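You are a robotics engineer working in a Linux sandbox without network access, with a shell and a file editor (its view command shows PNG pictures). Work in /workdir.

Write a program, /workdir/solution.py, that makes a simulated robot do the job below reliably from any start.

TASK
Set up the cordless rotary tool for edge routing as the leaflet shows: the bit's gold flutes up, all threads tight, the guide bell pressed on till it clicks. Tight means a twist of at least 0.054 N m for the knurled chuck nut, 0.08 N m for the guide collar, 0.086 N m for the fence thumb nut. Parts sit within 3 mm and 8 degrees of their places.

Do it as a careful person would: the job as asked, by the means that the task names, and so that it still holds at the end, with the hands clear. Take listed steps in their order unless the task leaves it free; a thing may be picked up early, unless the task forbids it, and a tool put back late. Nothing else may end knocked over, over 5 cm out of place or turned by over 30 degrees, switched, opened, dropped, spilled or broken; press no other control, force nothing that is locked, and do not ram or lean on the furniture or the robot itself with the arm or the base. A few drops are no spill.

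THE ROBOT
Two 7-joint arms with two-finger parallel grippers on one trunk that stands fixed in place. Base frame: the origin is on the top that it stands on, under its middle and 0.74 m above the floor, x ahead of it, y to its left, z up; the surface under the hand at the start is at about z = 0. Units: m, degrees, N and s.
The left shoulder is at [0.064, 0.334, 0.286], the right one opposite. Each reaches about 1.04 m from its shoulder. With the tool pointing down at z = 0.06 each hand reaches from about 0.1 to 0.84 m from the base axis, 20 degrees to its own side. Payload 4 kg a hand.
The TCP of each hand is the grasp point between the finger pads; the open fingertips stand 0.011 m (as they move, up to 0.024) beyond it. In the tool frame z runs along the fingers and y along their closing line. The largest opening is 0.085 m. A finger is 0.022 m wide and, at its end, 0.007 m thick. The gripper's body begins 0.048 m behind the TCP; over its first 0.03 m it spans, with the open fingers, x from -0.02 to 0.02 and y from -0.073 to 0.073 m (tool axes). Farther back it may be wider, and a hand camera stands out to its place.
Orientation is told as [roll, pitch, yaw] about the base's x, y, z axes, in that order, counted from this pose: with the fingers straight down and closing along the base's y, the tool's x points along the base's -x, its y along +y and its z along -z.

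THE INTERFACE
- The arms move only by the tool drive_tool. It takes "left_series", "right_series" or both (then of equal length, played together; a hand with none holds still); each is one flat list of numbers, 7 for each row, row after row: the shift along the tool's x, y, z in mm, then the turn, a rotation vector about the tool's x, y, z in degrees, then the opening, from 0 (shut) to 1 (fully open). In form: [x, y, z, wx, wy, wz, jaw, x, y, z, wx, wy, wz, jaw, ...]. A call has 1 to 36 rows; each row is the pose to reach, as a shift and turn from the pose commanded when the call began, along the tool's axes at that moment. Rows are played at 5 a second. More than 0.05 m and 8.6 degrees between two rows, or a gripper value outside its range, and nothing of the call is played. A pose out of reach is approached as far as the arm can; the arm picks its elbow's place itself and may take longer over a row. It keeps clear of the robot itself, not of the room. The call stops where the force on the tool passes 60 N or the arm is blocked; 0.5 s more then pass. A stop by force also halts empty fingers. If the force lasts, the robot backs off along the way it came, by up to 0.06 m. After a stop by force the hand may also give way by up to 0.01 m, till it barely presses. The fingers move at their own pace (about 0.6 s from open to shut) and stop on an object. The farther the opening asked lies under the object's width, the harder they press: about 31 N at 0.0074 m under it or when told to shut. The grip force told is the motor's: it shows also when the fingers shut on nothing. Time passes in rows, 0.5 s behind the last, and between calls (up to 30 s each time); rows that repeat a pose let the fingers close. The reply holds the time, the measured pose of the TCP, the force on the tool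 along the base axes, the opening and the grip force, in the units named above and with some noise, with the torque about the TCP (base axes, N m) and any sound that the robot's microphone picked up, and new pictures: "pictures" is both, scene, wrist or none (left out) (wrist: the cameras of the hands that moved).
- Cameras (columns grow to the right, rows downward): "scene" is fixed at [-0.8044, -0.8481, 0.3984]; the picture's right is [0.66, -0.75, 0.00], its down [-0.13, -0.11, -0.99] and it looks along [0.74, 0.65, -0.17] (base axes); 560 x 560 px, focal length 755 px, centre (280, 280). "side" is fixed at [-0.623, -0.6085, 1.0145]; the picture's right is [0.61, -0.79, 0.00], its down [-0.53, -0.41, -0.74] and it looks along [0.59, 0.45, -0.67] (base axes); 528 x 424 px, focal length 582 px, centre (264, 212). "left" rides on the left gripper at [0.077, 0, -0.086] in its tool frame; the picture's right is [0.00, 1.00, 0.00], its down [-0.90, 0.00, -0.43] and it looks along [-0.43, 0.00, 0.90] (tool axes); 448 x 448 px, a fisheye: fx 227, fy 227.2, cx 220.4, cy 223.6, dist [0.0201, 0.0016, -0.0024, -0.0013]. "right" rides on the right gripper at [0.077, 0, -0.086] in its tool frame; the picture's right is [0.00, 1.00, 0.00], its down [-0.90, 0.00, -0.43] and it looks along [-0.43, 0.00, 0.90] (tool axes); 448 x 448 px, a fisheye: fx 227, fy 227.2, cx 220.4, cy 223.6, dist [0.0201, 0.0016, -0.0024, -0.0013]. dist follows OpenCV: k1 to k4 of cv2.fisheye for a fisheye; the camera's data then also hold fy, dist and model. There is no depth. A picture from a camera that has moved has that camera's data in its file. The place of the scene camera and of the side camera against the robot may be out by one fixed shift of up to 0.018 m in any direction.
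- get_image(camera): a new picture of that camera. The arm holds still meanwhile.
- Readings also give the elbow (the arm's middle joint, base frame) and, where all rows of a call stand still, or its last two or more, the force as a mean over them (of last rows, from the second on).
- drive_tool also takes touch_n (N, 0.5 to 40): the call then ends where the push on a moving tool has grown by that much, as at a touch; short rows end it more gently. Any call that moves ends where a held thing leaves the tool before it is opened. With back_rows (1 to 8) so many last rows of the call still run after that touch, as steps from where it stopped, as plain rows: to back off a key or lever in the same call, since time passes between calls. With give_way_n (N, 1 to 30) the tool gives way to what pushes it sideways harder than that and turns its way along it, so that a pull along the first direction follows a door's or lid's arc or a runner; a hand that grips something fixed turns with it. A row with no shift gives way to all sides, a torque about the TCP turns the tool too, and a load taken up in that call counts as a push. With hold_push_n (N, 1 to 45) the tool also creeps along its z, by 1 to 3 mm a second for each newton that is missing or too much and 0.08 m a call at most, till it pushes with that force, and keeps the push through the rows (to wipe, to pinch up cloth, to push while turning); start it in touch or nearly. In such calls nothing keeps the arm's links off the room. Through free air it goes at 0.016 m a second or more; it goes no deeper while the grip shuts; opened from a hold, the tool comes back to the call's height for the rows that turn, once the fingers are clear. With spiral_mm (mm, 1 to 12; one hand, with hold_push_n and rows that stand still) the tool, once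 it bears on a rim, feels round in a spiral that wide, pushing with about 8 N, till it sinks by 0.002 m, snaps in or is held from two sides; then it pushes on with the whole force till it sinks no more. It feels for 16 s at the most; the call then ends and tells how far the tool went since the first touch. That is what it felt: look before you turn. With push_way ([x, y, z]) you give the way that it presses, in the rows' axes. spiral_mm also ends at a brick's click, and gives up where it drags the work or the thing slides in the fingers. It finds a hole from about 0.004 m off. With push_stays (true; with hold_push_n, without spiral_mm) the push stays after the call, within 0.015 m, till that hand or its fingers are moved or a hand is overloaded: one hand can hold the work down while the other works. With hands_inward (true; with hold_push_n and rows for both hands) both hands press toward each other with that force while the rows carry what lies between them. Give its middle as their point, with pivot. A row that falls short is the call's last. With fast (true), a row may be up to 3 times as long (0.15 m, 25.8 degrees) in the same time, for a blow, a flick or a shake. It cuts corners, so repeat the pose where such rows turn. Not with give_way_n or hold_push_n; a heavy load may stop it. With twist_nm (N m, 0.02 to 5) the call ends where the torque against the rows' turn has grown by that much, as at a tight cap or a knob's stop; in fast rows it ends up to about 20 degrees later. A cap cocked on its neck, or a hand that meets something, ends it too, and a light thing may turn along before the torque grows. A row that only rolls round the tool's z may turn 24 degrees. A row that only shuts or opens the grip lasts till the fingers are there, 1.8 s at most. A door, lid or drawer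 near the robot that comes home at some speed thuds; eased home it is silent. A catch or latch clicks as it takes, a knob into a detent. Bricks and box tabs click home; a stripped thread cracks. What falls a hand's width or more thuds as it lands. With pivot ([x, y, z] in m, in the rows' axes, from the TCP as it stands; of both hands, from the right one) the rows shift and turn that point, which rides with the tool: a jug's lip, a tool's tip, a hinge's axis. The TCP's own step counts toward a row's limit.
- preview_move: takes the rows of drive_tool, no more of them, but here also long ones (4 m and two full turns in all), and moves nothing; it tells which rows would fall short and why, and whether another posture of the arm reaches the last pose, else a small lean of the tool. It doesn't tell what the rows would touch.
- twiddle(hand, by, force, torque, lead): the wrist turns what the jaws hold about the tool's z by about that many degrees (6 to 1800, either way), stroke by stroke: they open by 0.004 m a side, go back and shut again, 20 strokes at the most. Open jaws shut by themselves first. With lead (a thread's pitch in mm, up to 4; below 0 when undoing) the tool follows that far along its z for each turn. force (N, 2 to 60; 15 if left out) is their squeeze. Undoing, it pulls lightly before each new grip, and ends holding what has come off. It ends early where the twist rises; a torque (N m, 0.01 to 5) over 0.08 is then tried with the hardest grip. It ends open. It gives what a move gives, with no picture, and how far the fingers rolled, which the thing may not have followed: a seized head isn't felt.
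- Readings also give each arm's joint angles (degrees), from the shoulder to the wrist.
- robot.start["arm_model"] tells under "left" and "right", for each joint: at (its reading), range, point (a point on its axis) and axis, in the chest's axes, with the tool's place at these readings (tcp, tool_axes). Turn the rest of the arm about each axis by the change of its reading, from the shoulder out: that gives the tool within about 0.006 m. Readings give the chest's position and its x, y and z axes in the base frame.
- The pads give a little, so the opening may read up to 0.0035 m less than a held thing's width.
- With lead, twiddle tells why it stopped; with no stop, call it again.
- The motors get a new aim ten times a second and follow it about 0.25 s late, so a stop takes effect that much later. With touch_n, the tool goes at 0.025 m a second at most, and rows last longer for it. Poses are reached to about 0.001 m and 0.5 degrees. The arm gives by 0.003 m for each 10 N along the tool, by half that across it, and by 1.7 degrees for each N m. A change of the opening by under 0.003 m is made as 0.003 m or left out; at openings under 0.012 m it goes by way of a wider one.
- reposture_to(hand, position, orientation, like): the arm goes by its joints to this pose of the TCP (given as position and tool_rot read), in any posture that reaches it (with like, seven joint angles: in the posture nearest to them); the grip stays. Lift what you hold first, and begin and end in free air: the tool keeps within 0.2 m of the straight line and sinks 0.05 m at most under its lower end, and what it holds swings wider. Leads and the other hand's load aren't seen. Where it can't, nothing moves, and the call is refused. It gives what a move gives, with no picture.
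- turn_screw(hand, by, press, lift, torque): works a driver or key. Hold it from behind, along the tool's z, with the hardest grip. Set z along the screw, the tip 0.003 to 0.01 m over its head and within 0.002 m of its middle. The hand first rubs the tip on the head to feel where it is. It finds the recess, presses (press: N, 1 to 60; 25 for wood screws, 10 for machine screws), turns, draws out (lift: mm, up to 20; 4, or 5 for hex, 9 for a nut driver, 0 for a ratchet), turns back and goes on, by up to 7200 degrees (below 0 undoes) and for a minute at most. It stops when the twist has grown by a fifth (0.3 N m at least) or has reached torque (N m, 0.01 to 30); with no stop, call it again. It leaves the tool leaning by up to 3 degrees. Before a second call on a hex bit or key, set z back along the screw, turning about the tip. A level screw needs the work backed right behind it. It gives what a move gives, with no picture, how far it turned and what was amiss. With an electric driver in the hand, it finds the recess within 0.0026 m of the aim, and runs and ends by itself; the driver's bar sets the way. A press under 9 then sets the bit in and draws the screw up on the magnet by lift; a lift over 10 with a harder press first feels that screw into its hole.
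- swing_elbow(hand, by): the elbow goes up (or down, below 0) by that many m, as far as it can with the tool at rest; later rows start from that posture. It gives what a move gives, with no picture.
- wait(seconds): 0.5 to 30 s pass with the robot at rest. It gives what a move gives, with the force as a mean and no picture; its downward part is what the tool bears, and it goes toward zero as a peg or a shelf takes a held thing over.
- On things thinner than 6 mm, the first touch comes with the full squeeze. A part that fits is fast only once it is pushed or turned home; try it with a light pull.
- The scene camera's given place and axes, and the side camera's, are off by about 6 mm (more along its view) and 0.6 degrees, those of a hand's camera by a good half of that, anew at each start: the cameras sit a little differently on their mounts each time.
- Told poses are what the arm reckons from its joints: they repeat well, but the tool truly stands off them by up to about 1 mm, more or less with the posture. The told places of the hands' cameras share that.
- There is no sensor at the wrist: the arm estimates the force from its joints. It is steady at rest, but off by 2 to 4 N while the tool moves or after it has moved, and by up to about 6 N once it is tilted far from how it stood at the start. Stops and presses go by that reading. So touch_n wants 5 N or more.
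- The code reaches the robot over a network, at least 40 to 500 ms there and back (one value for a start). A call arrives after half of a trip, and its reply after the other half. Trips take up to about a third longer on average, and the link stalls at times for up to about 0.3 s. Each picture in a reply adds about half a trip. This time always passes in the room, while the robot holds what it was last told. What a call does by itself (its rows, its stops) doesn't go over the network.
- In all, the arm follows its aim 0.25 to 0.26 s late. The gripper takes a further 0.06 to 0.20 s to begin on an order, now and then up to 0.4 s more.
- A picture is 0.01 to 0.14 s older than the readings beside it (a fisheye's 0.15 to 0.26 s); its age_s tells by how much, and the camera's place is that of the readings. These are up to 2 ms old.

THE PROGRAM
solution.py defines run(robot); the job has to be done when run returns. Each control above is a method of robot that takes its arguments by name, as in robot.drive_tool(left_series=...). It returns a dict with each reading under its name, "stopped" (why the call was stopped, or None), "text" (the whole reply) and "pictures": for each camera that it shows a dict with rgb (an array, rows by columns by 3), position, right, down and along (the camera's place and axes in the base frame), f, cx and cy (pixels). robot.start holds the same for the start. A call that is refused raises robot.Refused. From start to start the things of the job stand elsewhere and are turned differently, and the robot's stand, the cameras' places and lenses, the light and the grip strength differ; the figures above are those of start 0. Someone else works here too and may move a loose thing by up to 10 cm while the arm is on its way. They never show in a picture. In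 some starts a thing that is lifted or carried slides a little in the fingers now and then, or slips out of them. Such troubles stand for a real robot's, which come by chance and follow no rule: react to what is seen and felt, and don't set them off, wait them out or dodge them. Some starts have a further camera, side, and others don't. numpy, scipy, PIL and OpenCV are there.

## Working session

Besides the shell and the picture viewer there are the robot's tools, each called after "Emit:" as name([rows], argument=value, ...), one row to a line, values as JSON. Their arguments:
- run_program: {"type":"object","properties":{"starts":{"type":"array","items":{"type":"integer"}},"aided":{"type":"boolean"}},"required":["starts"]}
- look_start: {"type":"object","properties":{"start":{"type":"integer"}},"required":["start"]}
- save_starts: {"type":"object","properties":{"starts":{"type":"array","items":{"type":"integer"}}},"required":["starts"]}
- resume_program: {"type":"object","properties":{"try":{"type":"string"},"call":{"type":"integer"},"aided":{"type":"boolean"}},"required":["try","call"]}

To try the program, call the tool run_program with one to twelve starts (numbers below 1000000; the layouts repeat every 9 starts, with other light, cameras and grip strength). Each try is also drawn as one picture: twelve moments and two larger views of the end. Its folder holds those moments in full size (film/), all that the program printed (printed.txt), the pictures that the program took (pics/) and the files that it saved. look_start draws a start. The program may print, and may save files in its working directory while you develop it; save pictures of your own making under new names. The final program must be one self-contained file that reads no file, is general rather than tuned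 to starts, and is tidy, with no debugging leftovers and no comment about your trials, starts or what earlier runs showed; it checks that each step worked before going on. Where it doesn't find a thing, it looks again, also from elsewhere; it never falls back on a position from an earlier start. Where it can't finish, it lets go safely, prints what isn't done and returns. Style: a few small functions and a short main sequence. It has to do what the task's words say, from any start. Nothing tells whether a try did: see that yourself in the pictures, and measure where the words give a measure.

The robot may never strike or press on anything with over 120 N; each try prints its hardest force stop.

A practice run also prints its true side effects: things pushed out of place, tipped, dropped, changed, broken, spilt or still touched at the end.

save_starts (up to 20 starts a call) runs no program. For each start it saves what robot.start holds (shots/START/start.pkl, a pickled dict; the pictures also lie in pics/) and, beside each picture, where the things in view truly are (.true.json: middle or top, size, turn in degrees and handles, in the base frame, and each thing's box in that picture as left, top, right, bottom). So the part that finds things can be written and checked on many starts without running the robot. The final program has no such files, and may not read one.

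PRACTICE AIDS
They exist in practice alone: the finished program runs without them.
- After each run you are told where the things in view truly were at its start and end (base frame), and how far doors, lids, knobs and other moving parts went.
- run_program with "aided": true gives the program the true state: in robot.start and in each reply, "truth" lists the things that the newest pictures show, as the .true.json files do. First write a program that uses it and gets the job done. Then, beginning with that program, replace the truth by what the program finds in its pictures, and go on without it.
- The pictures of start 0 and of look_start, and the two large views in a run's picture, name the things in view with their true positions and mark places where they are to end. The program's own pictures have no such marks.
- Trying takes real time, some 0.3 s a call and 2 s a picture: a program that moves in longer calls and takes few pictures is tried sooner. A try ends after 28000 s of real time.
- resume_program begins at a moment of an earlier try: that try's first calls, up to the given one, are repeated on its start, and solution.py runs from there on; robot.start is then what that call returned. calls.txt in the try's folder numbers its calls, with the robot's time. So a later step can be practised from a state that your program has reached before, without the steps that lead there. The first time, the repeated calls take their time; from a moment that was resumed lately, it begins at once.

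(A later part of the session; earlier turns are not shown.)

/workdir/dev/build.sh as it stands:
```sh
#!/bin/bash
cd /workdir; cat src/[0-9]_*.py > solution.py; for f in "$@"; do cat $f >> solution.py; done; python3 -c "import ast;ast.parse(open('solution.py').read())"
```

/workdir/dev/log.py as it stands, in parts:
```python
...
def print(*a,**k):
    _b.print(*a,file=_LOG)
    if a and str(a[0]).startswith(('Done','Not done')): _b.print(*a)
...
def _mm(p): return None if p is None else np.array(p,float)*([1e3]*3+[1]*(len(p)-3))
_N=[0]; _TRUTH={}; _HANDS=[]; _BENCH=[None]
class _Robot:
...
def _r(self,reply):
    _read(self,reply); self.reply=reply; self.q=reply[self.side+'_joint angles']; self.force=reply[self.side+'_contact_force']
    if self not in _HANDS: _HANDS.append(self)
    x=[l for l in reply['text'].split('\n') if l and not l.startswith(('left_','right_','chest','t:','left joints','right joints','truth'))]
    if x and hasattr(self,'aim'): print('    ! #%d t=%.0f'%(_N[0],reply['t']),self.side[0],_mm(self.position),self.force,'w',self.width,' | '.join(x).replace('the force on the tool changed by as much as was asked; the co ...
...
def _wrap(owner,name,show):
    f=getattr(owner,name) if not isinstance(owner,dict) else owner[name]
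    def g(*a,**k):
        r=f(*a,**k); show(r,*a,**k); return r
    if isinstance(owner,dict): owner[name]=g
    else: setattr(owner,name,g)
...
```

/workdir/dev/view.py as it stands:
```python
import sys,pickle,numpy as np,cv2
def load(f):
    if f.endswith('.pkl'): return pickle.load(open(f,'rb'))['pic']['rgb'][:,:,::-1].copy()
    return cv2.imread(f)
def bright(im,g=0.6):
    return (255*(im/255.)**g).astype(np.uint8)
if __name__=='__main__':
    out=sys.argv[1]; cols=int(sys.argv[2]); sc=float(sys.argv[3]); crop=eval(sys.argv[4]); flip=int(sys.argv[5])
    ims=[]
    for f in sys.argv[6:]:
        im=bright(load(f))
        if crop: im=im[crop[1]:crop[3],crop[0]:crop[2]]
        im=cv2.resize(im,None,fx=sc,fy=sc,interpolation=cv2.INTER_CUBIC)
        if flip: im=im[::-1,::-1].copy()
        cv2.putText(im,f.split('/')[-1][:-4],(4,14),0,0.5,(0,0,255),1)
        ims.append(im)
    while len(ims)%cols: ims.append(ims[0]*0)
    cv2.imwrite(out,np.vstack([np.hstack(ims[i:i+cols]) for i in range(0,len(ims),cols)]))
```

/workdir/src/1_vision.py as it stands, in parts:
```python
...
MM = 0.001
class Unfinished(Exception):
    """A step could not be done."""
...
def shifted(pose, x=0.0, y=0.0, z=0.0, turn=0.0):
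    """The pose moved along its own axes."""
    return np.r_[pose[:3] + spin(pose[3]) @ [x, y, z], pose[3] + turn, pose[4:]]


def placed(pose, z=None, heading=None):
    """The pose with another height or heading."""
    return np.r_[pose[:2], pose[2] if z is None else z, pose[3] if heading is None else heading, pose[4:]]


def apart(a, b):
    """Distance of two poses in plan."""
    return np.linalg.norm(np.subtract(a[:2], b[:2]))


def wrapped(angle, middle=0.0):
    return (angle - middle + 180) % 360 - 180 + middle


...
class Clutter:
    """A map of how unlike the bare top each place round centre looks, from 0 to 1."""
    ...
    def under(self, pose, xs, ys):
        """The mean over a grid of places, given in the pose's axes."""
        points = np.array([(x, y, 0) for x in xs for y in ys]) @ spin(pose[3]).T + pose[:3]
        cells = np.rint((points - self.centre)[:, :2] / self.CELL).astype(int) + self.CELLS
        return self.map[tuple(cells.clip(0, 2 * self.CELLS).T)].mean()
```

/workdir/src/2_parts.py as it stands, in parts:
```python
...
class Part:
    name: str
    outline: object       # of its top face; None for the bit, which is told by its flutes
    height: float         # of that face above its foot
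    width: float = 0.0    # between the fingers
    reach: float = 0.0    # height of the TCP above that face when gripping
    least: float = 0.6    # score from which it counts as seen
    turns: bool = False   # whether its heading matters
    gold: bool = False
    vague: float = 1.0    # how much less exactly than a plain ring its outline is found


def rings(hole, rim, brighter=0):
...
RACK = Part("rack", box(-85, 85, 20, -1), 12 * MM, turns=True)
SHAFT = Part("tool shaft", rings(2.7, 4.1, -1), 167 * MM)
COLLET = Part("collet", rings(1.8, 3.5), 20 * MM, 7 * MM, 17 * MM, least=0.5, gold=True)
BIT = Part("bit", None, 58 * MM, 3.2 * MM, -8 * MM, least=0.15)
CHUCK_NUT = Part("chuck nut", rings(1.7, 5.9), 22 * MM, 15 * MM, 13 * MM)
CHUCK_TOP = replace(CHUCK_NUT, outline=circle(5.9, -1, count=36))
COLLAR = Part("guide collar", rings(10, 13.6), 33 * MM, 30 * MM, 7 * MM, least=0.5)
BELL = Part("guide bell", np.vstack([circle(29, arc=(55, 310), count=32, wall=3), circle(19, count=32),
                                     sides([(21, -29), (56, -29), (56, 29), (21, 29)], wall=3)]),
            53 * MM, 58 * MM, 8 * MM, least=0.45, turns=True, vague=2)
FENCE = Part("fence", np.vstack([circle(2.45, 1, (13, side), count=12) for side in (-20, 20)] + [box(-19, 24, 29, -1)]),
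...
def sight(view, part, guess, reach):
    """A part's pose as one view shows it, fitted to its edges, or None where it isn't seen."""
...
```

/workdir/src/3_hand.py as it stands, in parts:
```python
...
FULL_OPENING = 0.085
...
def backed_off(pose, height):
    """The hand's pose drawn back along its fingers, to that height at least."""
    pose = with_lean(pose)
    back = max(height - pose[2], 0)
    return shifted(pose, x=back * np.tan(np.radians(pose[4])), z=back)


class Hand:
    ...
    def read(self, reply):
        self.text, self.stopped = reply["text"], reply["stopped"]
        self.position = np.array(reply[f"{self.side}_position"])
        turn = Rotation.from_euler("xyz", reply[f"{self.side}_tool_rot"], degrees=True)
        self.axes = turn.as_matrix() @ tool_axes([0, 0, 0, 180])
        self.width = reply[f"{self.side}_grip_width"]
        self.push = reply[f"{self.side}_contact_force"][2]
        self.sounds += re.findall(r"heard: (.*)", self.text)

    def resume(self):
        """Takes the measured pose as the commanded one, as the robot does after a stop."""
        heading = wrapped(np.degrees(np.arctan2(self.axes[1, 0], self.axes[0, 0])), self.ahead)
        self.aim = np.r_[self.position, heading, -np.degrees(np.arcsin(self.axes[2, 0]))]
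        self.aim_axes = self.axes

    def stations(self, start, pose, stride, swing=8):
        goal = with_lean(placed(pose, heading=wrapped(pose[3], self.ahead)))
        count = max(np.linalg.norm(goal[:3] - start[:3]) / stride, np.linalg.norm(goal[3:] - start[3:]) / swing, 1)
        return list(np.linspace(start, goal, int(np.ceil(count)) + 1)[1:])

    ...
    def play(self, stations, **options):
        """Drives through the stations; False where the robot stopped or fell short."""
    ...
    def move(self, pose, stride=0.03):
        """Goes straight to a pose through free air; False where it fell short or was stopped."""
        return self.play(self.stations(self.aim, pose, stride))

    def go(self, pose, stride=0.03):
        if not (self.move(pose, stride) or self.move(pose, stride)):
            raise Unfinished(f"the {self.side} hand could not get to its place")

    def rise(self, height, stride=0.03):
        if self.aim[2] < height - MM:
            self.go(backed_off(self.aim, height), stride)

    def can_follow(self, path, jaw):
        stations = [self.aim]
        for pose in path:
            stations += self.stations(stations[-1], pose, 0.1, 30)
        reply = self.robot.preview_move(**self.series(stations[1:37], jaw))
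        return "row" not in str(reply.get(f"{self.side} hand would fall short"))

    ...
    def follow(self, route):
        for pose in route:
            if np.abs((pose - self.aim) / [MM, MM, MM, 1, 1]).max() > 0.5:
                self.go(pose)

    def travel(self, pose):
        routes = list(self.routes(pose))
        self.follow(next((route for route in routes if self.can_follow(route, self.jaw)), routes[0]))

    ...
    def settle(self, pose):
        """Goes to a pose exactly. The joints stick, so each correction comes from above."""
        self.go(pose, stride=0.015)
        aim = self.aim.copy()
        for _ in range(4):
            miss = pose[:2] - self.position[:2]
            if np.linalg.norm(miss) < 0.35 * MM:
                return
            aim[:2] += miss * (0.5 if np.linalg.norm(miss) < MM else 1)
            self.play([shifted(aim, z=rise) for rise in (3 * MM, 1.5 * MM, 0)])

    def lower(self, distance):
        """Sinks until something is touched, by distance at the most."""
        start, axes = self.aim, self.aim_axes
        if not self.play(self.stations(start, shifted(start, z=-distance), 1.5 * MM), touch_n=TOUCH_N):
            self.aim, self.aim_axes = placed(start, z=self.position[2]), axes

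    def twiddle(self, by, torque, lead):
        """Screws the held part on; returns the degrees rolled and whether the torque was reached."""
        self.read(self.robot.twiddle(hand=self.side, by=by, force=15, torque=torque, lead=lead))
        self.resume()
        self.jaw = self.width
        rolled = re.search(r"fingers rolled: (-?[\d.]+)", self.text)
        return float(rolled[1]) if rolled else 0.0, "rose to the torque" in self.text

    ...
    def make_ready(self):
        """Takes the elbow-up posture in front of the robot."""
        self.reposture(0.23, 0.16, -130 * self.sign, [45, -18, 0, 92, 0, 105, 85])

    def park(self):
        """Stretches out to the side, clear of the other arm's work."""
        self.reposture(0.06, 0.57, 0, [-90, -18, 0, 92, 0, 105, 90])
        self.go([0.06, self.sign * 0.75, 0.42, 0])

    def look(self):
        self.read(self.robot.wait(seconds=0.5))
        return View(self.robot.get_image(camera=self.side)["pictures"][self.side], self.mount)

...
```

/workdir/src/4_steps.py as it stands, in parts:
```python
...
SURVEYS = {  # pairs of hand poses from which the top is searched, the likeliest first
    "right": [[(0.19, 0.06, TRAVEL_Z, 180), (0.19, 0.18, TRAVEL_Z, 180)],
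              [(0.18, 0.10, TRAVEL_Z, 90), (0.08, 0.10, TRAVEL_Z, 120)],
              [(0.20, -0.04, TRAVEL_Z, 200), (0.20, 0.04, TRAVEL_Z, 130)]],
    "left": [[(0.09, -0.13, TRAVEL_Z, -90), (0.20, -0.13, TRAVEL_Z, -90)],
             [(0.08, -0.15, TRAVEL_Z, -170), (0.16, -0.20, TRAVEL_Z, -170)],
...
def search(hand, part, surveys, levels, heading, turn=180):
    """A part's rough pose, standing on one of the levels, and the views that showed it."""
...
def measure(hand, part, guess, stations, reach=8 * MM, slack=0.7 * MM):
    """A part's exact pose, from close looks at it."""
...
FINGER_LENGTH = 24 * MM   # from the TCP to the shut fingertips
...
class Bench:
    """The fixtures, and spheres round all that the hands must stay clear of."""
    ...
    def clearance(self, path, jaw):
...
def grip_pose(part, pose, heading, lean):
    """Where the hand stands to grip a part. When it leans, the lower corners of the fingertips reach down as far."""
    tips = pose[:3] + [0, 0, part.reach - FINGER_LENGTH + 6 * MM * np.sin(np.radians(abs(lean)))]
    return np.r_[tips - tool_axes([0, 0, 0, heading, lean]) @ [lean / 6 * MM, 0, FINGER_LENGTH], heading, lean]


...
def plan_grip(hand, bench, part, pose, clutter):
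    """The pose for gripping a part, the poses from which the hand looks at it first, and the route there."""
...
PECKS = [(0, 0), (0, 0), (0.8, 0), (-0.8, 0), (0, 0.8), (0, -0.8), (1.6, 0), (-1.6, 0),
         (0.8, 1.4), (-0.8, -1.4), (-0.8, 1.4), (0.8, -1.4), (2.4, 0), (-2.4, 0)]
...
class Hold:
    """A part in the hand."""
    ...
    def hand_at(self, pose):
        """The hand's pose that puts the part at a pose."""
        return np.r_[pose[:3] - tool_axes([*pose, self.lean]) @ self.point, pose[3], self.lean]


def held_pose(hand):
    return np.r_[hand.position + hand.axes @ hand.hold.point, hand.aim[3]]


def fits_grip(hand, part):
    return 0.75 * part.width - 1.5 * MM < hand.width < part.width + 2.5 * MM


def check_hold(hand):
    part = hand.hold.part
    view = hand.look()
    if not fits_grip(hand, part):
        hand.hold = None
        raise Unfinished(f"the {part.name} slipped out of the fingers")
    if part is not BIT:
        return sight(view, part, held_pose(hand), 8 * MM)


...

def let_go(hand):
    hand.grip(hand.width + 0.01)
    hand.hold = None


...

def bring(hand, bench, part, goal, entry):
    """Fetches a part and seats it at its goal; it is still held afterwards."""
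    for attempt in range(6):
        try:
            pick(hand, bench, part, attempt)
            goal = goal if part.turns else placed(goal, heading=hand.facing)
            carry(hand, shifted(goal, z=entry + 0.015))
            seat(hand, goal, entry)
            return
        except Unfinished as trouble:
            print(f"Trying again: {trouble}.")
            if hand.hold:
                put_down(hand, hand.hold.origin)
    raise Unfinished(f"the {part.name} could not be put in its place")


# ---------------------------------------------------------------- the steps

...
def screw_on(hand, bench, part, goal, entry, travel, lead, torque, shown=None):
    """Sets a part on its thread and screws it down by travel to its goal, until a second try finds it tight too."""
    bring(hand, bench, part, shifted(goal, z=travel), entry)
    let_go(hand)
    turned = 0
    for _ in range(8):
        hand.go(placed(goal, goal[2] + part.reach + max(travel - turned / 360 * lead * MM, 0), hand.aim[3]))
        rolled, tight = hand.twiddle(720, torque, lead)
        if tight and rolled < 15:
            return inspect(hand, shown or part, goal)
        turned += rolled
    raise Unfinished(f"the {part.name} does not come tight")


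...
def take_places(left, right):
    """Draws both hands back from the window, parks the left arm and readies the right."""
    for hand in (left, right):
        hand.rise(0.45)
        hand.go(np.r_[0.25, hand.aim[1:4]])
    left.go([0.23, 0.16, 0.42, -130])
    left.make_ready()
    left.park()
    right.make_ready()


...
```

```bash
cd /workdir && cp -r src src_v2 && python3 - <<'E'
import re
def sub(f,a,b,n=1):
    s=open(f).read(); assert s.count(a)>=1,(f,a); open(f,'w').write(s.replace(a,b,n))
P,H,S='src/2_parts.py','src/3_hand.py','src/4_steps.py'
sub(P,'''    vague: float = 1.0    # how much less exactly than a plain ring its outline is found
''','''    vague: float = 1.0    # how much less exactly than a plain ring its outline is found
    ahead: float = 0.0    # of its balance point, where it is gripped
''')
sub(P,"20 * MM, 7 * MM, 17 * MM","20 * MM, 7 * MM, 16 * MM")
sub(P,"22 * MM, 15 * MM, 13 * MM","22 * MM, 15 * MM, 8 * MM")
sub(P,"33 * MM, 30 * MM, 7 * MM","33 * MM, 30 * MM, 3 * MM")
sub(P,"53 * MM, 58 * MM, 8 * MM, least=0.45, turns=True, vague=2)","53 * MM, 58 * MM, 2 * MM, least=0.52, turns=True, vague=2, ahead=13 * MM)")
sub(H,'''        self.push = reply[f"{self.side}_contact_force"][2]
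''','''        self.push = reply[f"{self.side}_contact_force"][2]
        self.elbow_swing = reply[f"{self.side}_joint angles"][2]
''')
sub(H,'''            self.play([shifted(aim, z=rise) for rise in (3 * MM, 1.5 * MM, 0)])
''','''            if not self.play([shifted(aim, z=rise) for rise in (3 * MM, 1.5 * MM, 0)]):
                raise Unfinished(f"the {self.side} hand met something")
''')
sub(H,'''        rolled = re.search(r"fingers rolled: (-?[\\d.]+)", self.text)
        return float(rolled[1]) if rolled else 0.0, "rose to the torque" in self.text
''','''        rolled = re.search(r"fingers rolled: (-?[\\d.]+)", self.text)
        return float(rolled[1]) if rolled else 0.0, "rose to the torque" in self.text

    def raise_elbow(self):
        """Brings the elbow back up where it has sunk to one side."""
        if abs(self.elbow_swing) > 35:
            self.read(self.robot.swing_elbow(hand=self.side, by=0.3))
            self.resume()
''')
sub(S,"    tips = pose[:3] + [0, 0, part.reach - FINGER_LENGTH + 6 * MM * np.sin(np.radians(abs(lean)))]\n",
"    tips = shifted(pose, x=part.ahead, z=part.reach - FINGER_LENGTH + 6 * MM * np.sin(np.radians(abs(lean))))[:3]\n")
s=open(S).read()
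a=s.index('def check_hold(hand):'); b=s.index('# ---------------------------------------------------------------- the steps')
new='''def shows_at(view, part, pose):
    """Whether a part is still at a pose. One view does not tell it for the bit."""
    if part is BIT:
        return True
    seen = sight(view, part, pose, 4 * MM)
    return seen is not None and apart(seen, pose) < 3.5 * MM


def check_hold(hand):
    part = hand.hold.part
    view = hand.look()
    if hand.width < 0.4 * part.width:
        hand.hold = None
        raise Unfinished(f"the {part.name} slipped out of the fingers")
    if not (fits_grip(hand, part) and shows_at(view, part, held_pose(hand))):
        raise Unfinished(f"the {part.name} has slid in the fingers")


def close_on(hand, part, grip):
    """Shuts the fingers at a grip pose and returns the width that they hold."""
    hand.grip(part.width + 0.01)
    hand.settle(grip)
    hand.grip(0)
    return hand.width


def take(hand, part, pose, heading, lean):
    """Closes the fingers on a part that the hand hovers over."""
    grip = grip_pose(part, pose, heading, lean)
    hand.go(backed_off(grip, hand.aim[2]))
    hand.grip(part.width + 0.01)
    hand.go(backed_off(grip, pose[2] + 0.033))
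    if not shows_at(hand.look(), part, pose):
        raise Unfinished(f"the {part.name} has been moved")
    if not hand.play(hand.stations(hand.aim, grip, 2.5 * MM), touch_n=10) and hand.position[2] > grip[2] + 2 * MM:
        raise Unfinished(f"something is in the way beside the {part.name}")
    width = close_on(hand, part, grip)
    if part is COLLET:  # its short head holds best by two flats, where the grip is narrowest
        if close_on(hand, part, grip_pose(part, pose, heading + 22.5, lean)) > width:
            close_on(hand, part, grip)
    if not fits_grip(hand, part):
        hand.grip(part.width + 0.01)
        raise Unfinished(f"the fingers missed the {part.name}")
    point = hand.axes.T @ (pose[:3] - hand.position) * [1, 0, 1]
    hand.hold = Hold(part, placed(pose, heading=hand.aim[3]), point, lean)


def seat(hand, goal, entry):
    """Lowers the held part from entry above its goal until it rests there, feeling round where it catches."""
    hold = hand.hold
    unseen_slide = 16 * MM if hold.part is BIT else 0
    height = entry + unseen_slide + 4 * MM
    hand.travel(hold.hand_at(shifted(goal, z=height + 0.012)))
    check_hold(hand)
    for x, y in PECKS:
        hand.settle(hold.hand_at(shifted(goal, x * MM, y * MM, height)))
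        hand.lower(height + 4 * MM)
        short = held_pose(hand)[2] - goal[2]
        if short < max(1.8 * MM, 0.3 * min(entry, 0.02), unseen_slide):
            return
        height = short + 3 * MM
        hand.go(shifted(hand.aim, z=3 * MM))
    raise Unfinished(f"the {hold.part.name} will not go in")


def let_go(hand):
    hand.grip(hand.width + 0.01)
    hand.hold = None


def put_back(hand):
    """Sets the held part down where it stood, however it hangs in the fingers."""
    above = hand.hold.hand_at(shifted(hand.hold.origin, z=0.03))
    if apart(above, hand.aim) > 5 * MM:
        hand.travel(above)
    hand.settle(above)
    hand.lower(0.034)
    let_go(hand)


def free_place(hand, bench, clutter):
    """A bare place with room all round for an upright hand, to which the held part has a straight, clear way."""
    hold = hand.hold
    patch = np.linspace(-1, 1, 11) * (hold.part.width / 2 + 0.022)
    steps = np.arange(-0.2, 0.21, 0.02)
    places = [placed(hold.origin + [x, y, 0, 0], z=hold.part.height) for x in steps for y in steps]
    places = [place for place in places if 0.29 < apart(place, hand.shoulder) < 0.68
              and (np.linalg.norm(bench.bulk[:, :2] - place[:2], axis=1) - bench.bulk[:, 3]).min() > 0.09]

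    def cost(place):
        on_the_way = [clutter.under(point, patch, patch) for point in np.linspace(hold.origin, place, 12)]
        return 10 * on_the_way[-1] + apart(place, hold.origin) * (1 + 50 * np.mean(on_the_way))

    for place in sorted(places, key=cost)[:30]:
        path = [hand.aim, hold.hand_at(place)]
        if bench.clearance(path, hand.width + 0.01) > 2 * MM and hand.can_follow(path[1:], hand.jaw):
            return place
    raise Unfinished(f"there is no room to set the {hold.part.name} down")


def move_into_open(hand, bench, clutter):
    """Takes a part that the leaning hand holds only by a corner to a free place, just above the top."""
    place = free_place(hand, bench, clutter)
    hand.go(shifted(hand.aim, z=5 * MM))
    hand.go(placed(hand.hold.hand_at(place), z=hand.aim[2]), stride=0.015)
    hand.lower(held_pose(hand)[2] - place[2] + 3 * MM)
    let_go(hand)


def pick(hand, bench, part, attempt):
    """Finds a part and lifts it with the hand upright. One in a tight corner is first moved into the open."""
    surveys, levels = SURVEYS[hand.side], [0.0]
    if part in (COLLET, BIT, CHUCK_NUT):
        over = placed(bench.rack, 0.13)
        surveys = [[placed(shifted(over, x=x), heading=hand.facing) for x in (0.045, -0.025)]] + surveys
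        levels = {COLLET: [RACK.height + MM, 0.0], BIT: [RACK.height], CHUCK_NUT: [RACK.height, 0.0]}[part]
    surveys = surveys[attempt // 2:] + surveys[:attempt // 2]
    for _ in range(2):
        hand.rise(0.12)
        hand.grip(FULL_OPENING)
        guess, views = search(hand, part, surveys, levels, hand.facing)
        clutter = Clutter(views, guess)
        grip, looks, route = plan_grip(hand, bench, part, guess, clutter)
        hand.follow(route)
        pose = measure(hand, part, guess, looks)
        take(hand, part, pose, grip[3] + part.turns * wrapped(pose[3] - guess[3]), grip[4])
        if not grip[4]:
            hand.go(shifted(hand.aim, z=0.03), stride=0.005)
            return check_hold(hand)
        move_into_open(hand, bench, clutter)
    raise Unfinished(f"the {part.name} cannot be taken upright")


def bring(hand, bench, part, goal, entry):
    """Fetches a part, seats it at its goal and lets go."""
    for attempt in range(6):
        try:
            pick(hand, bench, part, attempt)
            seat(hand, goal if part.turns else placed(goal, heading=hand.facing), entry)
            return let_go(hand)
        except Unfinished as trouble:
            print(f"Trying again: {trouble}.")
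            if hand.hold:
                put_back(hand)
    raise Unfinished(f"the {part.name} could not be put in its place")


'''
s=s[:a]+new+s[b:]
s=s.replace("    bring(hand, bench, part, goal, entry)\n    let_go(hand)\n","    bring(hand, bench, part, goal, entry)\n")
s=s.replace("travel), entry)\n    let_go(hand)\n","travel), entry)\n").replace("0.06)\n    let_go(hand)\n","0.06)\n")
s=s.replace('''        rolled, tight = hand.twiddle(720, torque, lead)
''','''        rolled, tight = hand.twiddle(720, torque, lead)
        hand.raise_elbow()
''')
s=s.replace('''    for hand in (left, right):
        hand.rise(0.45)
        hand.go(np.r_[0.25, hand.aim[1:4]])
    left.go([0.23, 0.16, 0.42, -130])
    left.make_ready()
    left.park()
    right.make_ready()
''','''    left.move(np.r_[left.aim[0], 0.16, 0.42, left.aim[3]])
    right.move(np.r_[0.25, right.aim[1], 0.45, right.aim[3]])
    left.go([0.23, 0.16, 0.42, -130])
    left.make_ready()
    left.park()
    right.go(np.r_[0.25, right.aim[1], 0.45, right.aim[3]])
    right.make_ready()
''')
open(S,'w').write(s)
L='dev/log.py'
s=open(L).read()
s=re.sub(r"_wrap\(G,'check_hold'.*\n","_wrap(G,'shows_at',lambda r,v,p,pose:print('  shows #%d'%_N[0],p.name,r,_mm(pose),[h.width for h in _HANDS]))\n_wrap(Hand,'twiddle',lambda r,h,*a:print('    q',np.round(h.q).astype(int)))\n_wrap(Hand,'raise_elbow',lambda r,h:'fingers rolled' in h.text or print('    ELBOW raised',np.round(h.q).astype(int),_mm(h.position)))\n",s)
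open(L,'w').write(s)
E
cat > dev/exp.py <<'E'

def run(robot):
    robot=_Robot(robot)
    left, right = Hand(robot, "left"), Hand(robot, "right")
    bench=Bench.__new__(Bench)
    h=left
    import traceback
    try:
        h.jaw=h.width
        pose=np.array([.1335,-.16565,.0536,-93.68])
        grip=grip_pose(BELL,pose,pose[3],0)
        h.go(backed_off(grip,0.09)); h.grip(0.068); h.go(grip,0.005); print(close_on(h,BELL,grip))
        for i in range(8):
            r=robot._r.get_image(camera=h.side); t=r['truth']; t=t.get('things',t) if isinstance(t,dict) else t
            t=min(t,key=lambda t:np.linalg.norm(t['centre']-h.position))
            print('EV',i,h.reply['t'],_mm(h.position),h.width,np.array(t['centre'])*1e3,t['tilt'],t['yaw'])
            h.move(shifted(h.aim,z=0.005))
    except Exception: print(traceback.format_exc())
E
dev/build.sh dev/log.py dev/exp.py
```

```text
(no output)
```

Emit:
resume_program(try="017_start21", call=290, aided=true)

```text
start 21: the program ran to its end; ended at 570 s after 22 calls; force stops 0; side effects: eg bell is still touched; picture: runs/026_start21/film.png
truly, at the start (base frame, m): collet middle [0.155, 0.08, 0.023], turned -90.0 degrees; fluted trimming bit middle [0.155, 0.13, 0.041], turned -90.0 degrees; edge fence middle [0.266, -0.3, 0.009], turned -76.0 degrees; knurled chuck nut middle [0.161, 0.157, 0.023], turned -94.0 degrees; guide collar middle [0.064, 0.118, 0.017], turned -86.0 degrees; guide bell middle [0.132, -0.179, 0.036], turned -94.0 degrees; fence thumb nut middle [0.058, -0.206, 0.007], turned -110.0 degrees; fence thumb nut middle [-0.011, -0.187, 0.007], turned -78.0 degrees; edge guide leaflet middle [0.295, 0.155, 0.133], turned -91.0 degrees; cordless rotary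 tool middle [0.125, -0.05, 0.087], turned -90.0 degrees; sander leaflet middle [0.339, -0.65, 0.133], turned -90.0 degrees
truly, at the end (base frame, m): edge fence middle [0.266, -0.3, 0.009], turned -76.0 degrees; knurled chuck nut middle [0.125, -0.05, 0.169], turned -93.0 degrees; guide collar middle [0.125, -0.05, 0.158], turned -99.0 degrees; guide bell middle [0.133, -0.183, 0.07], turned -94.0 degrees; fence thumb nut middle [0.058, -0.206, 0.007], turned -110.0 degrees; fence thumb nut middle [-0.011, -0.187, 0.007], turned -78.0 degrees; cordless rotary tool middle [0.125, -0.05, 0.087], turned -89.0 degrees; worn sanding sleeve middle [0.125, -0.74, 0.117], turned -90.0 degrees; scrap tray middle [0.115, -0.52, 0.015], turned -90.0 degrees; edge guide leaflet middle [0.295, 0.155, 0.133], turned -91.0 degrees; new rubber drum middle [0.145, -0.91, 0.03], turned -90.0 degrees; sander leaflet middle [0.339, -0.65, 0.133], turned -90.0 degrees
```

```bash
cd /workdir && cut -c1-220 runs/026_start21/log.txt; ls runs/026_start21/pics
```

```text
  settle #5 [ 132.67 -178.62   55.6   -93.68    0.  ] miss [ 0.23  0.22 -0.2 ] q [76 45 -9 91  9 45  4]
  shut 0.0575
0.0575
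EV 0 561.5 [ 132.8 -178.5   55.6] 0.0575 [ 132. -179.   36.] 0 -94.0
EV 1 562.5 [ 132.7 -178.2   60.9] 0.0575 [ 132. -179.   41.] 0 -94.0
EV 2 563.5 [ 132.6 -178.1   65.9] 0.0575 [ 132. -179.   46.] 0 -94.0
EV 3 564.6 [ 132.8 -178.8   70.7] 0.058 [ 132. -182.   45.] 12 -94.0
EV 4 565.6 [ 132.6 -178.7   75.5] 0.058 [ 132. -182.   50.] 12 -94.0
EV 5 566.6 [ 132.7 -178.4   81. ] 0.058 [ 132. -182.   55.] 12 -94.0
EV 6 567.6 [ 132.7 -178.6   86. ] 0.058 [ 132. -182.   60.] 12 -94.0
EV 7 568.6 [ 132.8 -178.3   91.3] 0.058 [ 132. -182.   65.] 12 -94.0
338_left.json
338_left.png
340_left.json
340_left.png
342_left.json
342_left.png
344_left.json
344_left.png
346_left.json
346_left.png
348_left.json
348_left.png
350_left.json
350_left.png
352_left.json
352_left.png
```

```bash
cd /workdir && python3 dev/view.py /tmp/a.png 3 1.4 "(90,100,360,400)" 0 runs/026_start21/pics/338_left.png runs/026_start21/pics/342_left.png runs/026_start21/pics/350_left.png runs/017_start21/pics/347_left.png runs/017_start21/pics/361_left.png runs/017_start21/pics/364_left.png
```

```text
(no output)
```

View /tmp/a.png

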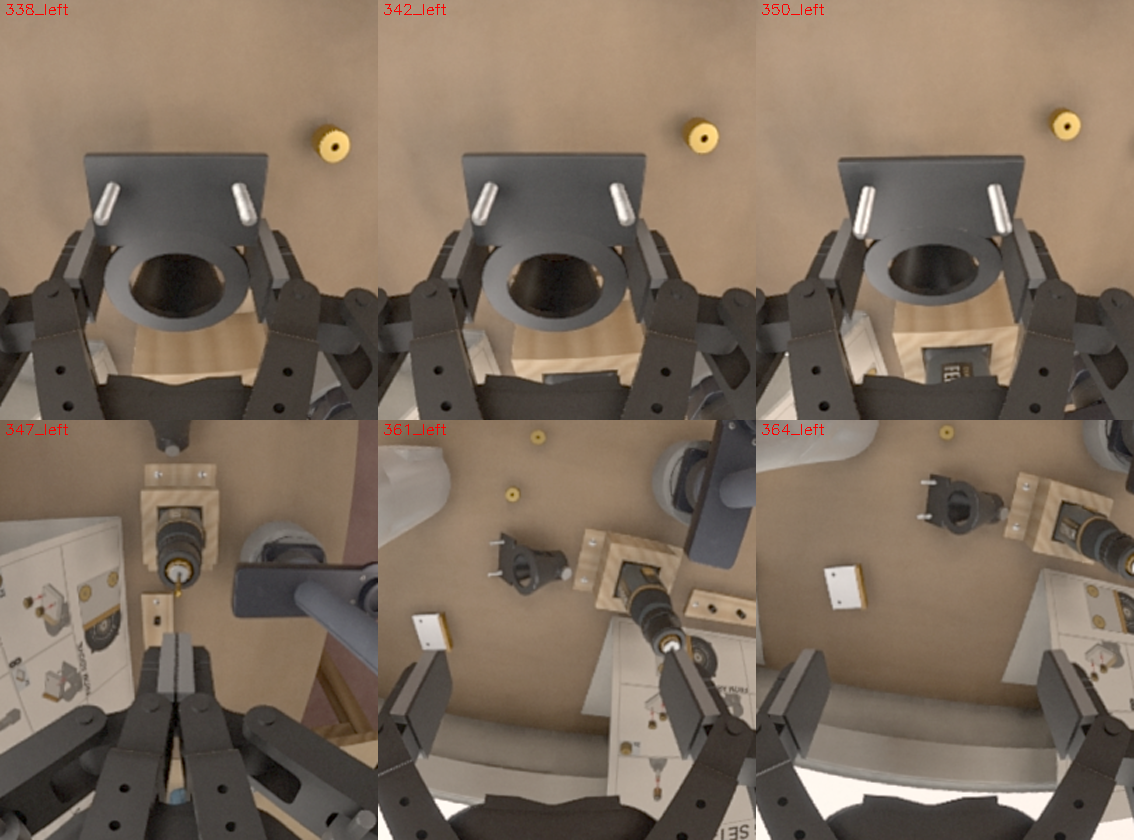

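```bash
cd /workdir && cat >> dev/exp.py <<'E'
BELL.ahead=0.011
E
dev/build.sh dev/log.py dev/exp.py
```

```text
(no output)
```

Emit:
resume_program(try="017_start21", call=290, aided=true)

```text
start 21: the program ran to its end; ended at 571 s after 23 calls; force stops 0; side effects: eg bell is still touched; picture: runs/027_start21/film.png
truly, at the start (base frame, m): collet middle [0.155, 0.08, 0.023], turned -90.0 degrees; fluted trimming bit middle [0.155, 0.13, 0.041], turned -90.0 degrees; edge fence middle [0.266, -0.3, 0.009], turned -76.0 degrees; knurled chuck nut middle [0.161, 0.157, 0.023], turned -94.0 degrees; guide collar middle [0.064, 0.118, 0.017], turned -86.0 degrees; guide bell middle [0.132, -0.179, 0.036], turned -94.0 degrees; fence thumb nut middle [0.058, -0.206, 0.007], turned -110.0 degrees; fence thumb nut middle [-0.011, -0.187, 0.007], turned -78.0 degrees; edge guide leaflet middle [0.295, 0.155, 0.133], turned -91.0 degrees; cordless rotary tool middle [0.125, -0.05, 0.087], turned -90.0 degrees; sander leaflet middle [0.339, -0.65, 0.133], turned -90.0 degrees
truly, at the end (base frame, m): edge fence middle [0.266, -0.3, 0.009], turned -76.0 degrees; knurled chuck nut middle [0.125, -0.05, 0.169], turned -93.0 degrees; guide collar middle [0.125, -0.05, 0.158], turned -99.0 degrees; guide bell middle [0.132, -0.179, 0.076], turned -94.0 degrees; fence thumb nut middle [0.058, -0.206, 0.007], turned -110.0 degrees; fence thumb nut middle [-0.011, -0.187, 0.007], turned -78.0 degrees; cordless rotary tool middle [0.125, -0.05, 0.087], turned -89.0 degrees; worn sanding sleeve middle [0.125, -0.74, 0.117], turned -90.0 degrees; scrap tray middle [0.115, -0.52, 0.015], turned -90.0 degrees; edge guide leaflet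 middle [0.295, 0.155, 0.133], turned -91.0 degrees; new rubber drum middle [0.145, -0.91, 0.03], turned -90.0 degrees; sander leaflet middle [0.339, -0.65, 0.133], turned -90.0 degrees
```

```bash
cd /workdir && cut -c1-220 runs/027_start21/log.txt
```

```text
  settle #6 [ 132.79 -176.63   55.6   -93.68    0.  ] miss [0.21 0.03 0.1 ] q [76 44 -9 91  9 45  4]
  shut 0.0575
0.0575
EV 0 562.7 [ 133.  -176.6   55.9] 0.0575 [ 132. -179.   36.] 0 -94.0
EV 1 563.7 [ 133.1 -176.8   61.1] 0.0575 [ 132. -179.   41.] 0 -94.0
EV 2 564.8 [ 132.9 -176.6   65.7] 0.0575 [ 132. -179.   46.] 0 -94.0
EV 3 565.8 [ 132.8 -176.7   70.8] 0.0575 [ 132. -179.   51.] 0 -94.0
EV 4 566.8 [ 132.8 -177.1   75.7] 0.0575 [ 132. -179.   56.] 0 -94.0
EV 5 567.8 [ 132.9 -176.8   81.1] 0.0575 [ 132. -179.   61.] 0 -94.0
EV 6 568.8 [ 133.  -176.3   85.9] 0.0575 [ 132. -179.   66.] 0 -94.0
EV 7 569.8 [ 132.9 -177.    91.2] 0.0575 [ 132. -179.   71.] 0 -94.0
```

```bash
cd /workdir && python3 - <<'E'
def sub(f,a,b,n=1):
    s=open(f).read(); assert s.count(a)>=1,(f,a); open(f,'w').write(s.replace(a,b,n))
P,H,S='src/2_parts.py','src/3_hand.py','src/4_steps.py'
sub(P,"ahead=13 * MM","ahead=11.5 * MM")
sub(S,'''    for hand in (left, right):
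        hand.move(backed_off(hand.aim, 0.35))
''','''    for hand in (left, right):
        withdraw(hand)
''')
sub(S,'''def run(robot):''','''def withdraw(hand):
    """Sets down what the hand may still hold, and lifts it clear."""
    try:
        if hand.hold:
            put_back(hand)
        hand.rise(0.35)
    except (Unfinished, hand.robot.Refused) as trouble:
        print(f"The {hand.side} hand stays where it is: {trouble}.")


def run(robot):''')
E
cat > dev/sum.py <<'E'
import sys,glob,re
for d in sorted(glob.glob('runs/%s_start*'%sys.argv[1]),key=lambda d:int(d.split('start')[1])):
    print('===',d, 'layout',int(d.split('start')[1])%9)
    for l in open(d+'/log.txt'):
        if re.search(r"Trying|Not done|thud|crack|ELBOW|SHORT|blocked|stays where|free place|Traceback|force passed",l) or ('left the tool' in l and ' w 0.04' not in l): print('  ',l.strip()[:int(sys.argv[2]) if len(sys.argv)>2 else 170])
E
dev/build.sh dev/log.py
```

```text
(no output)
```

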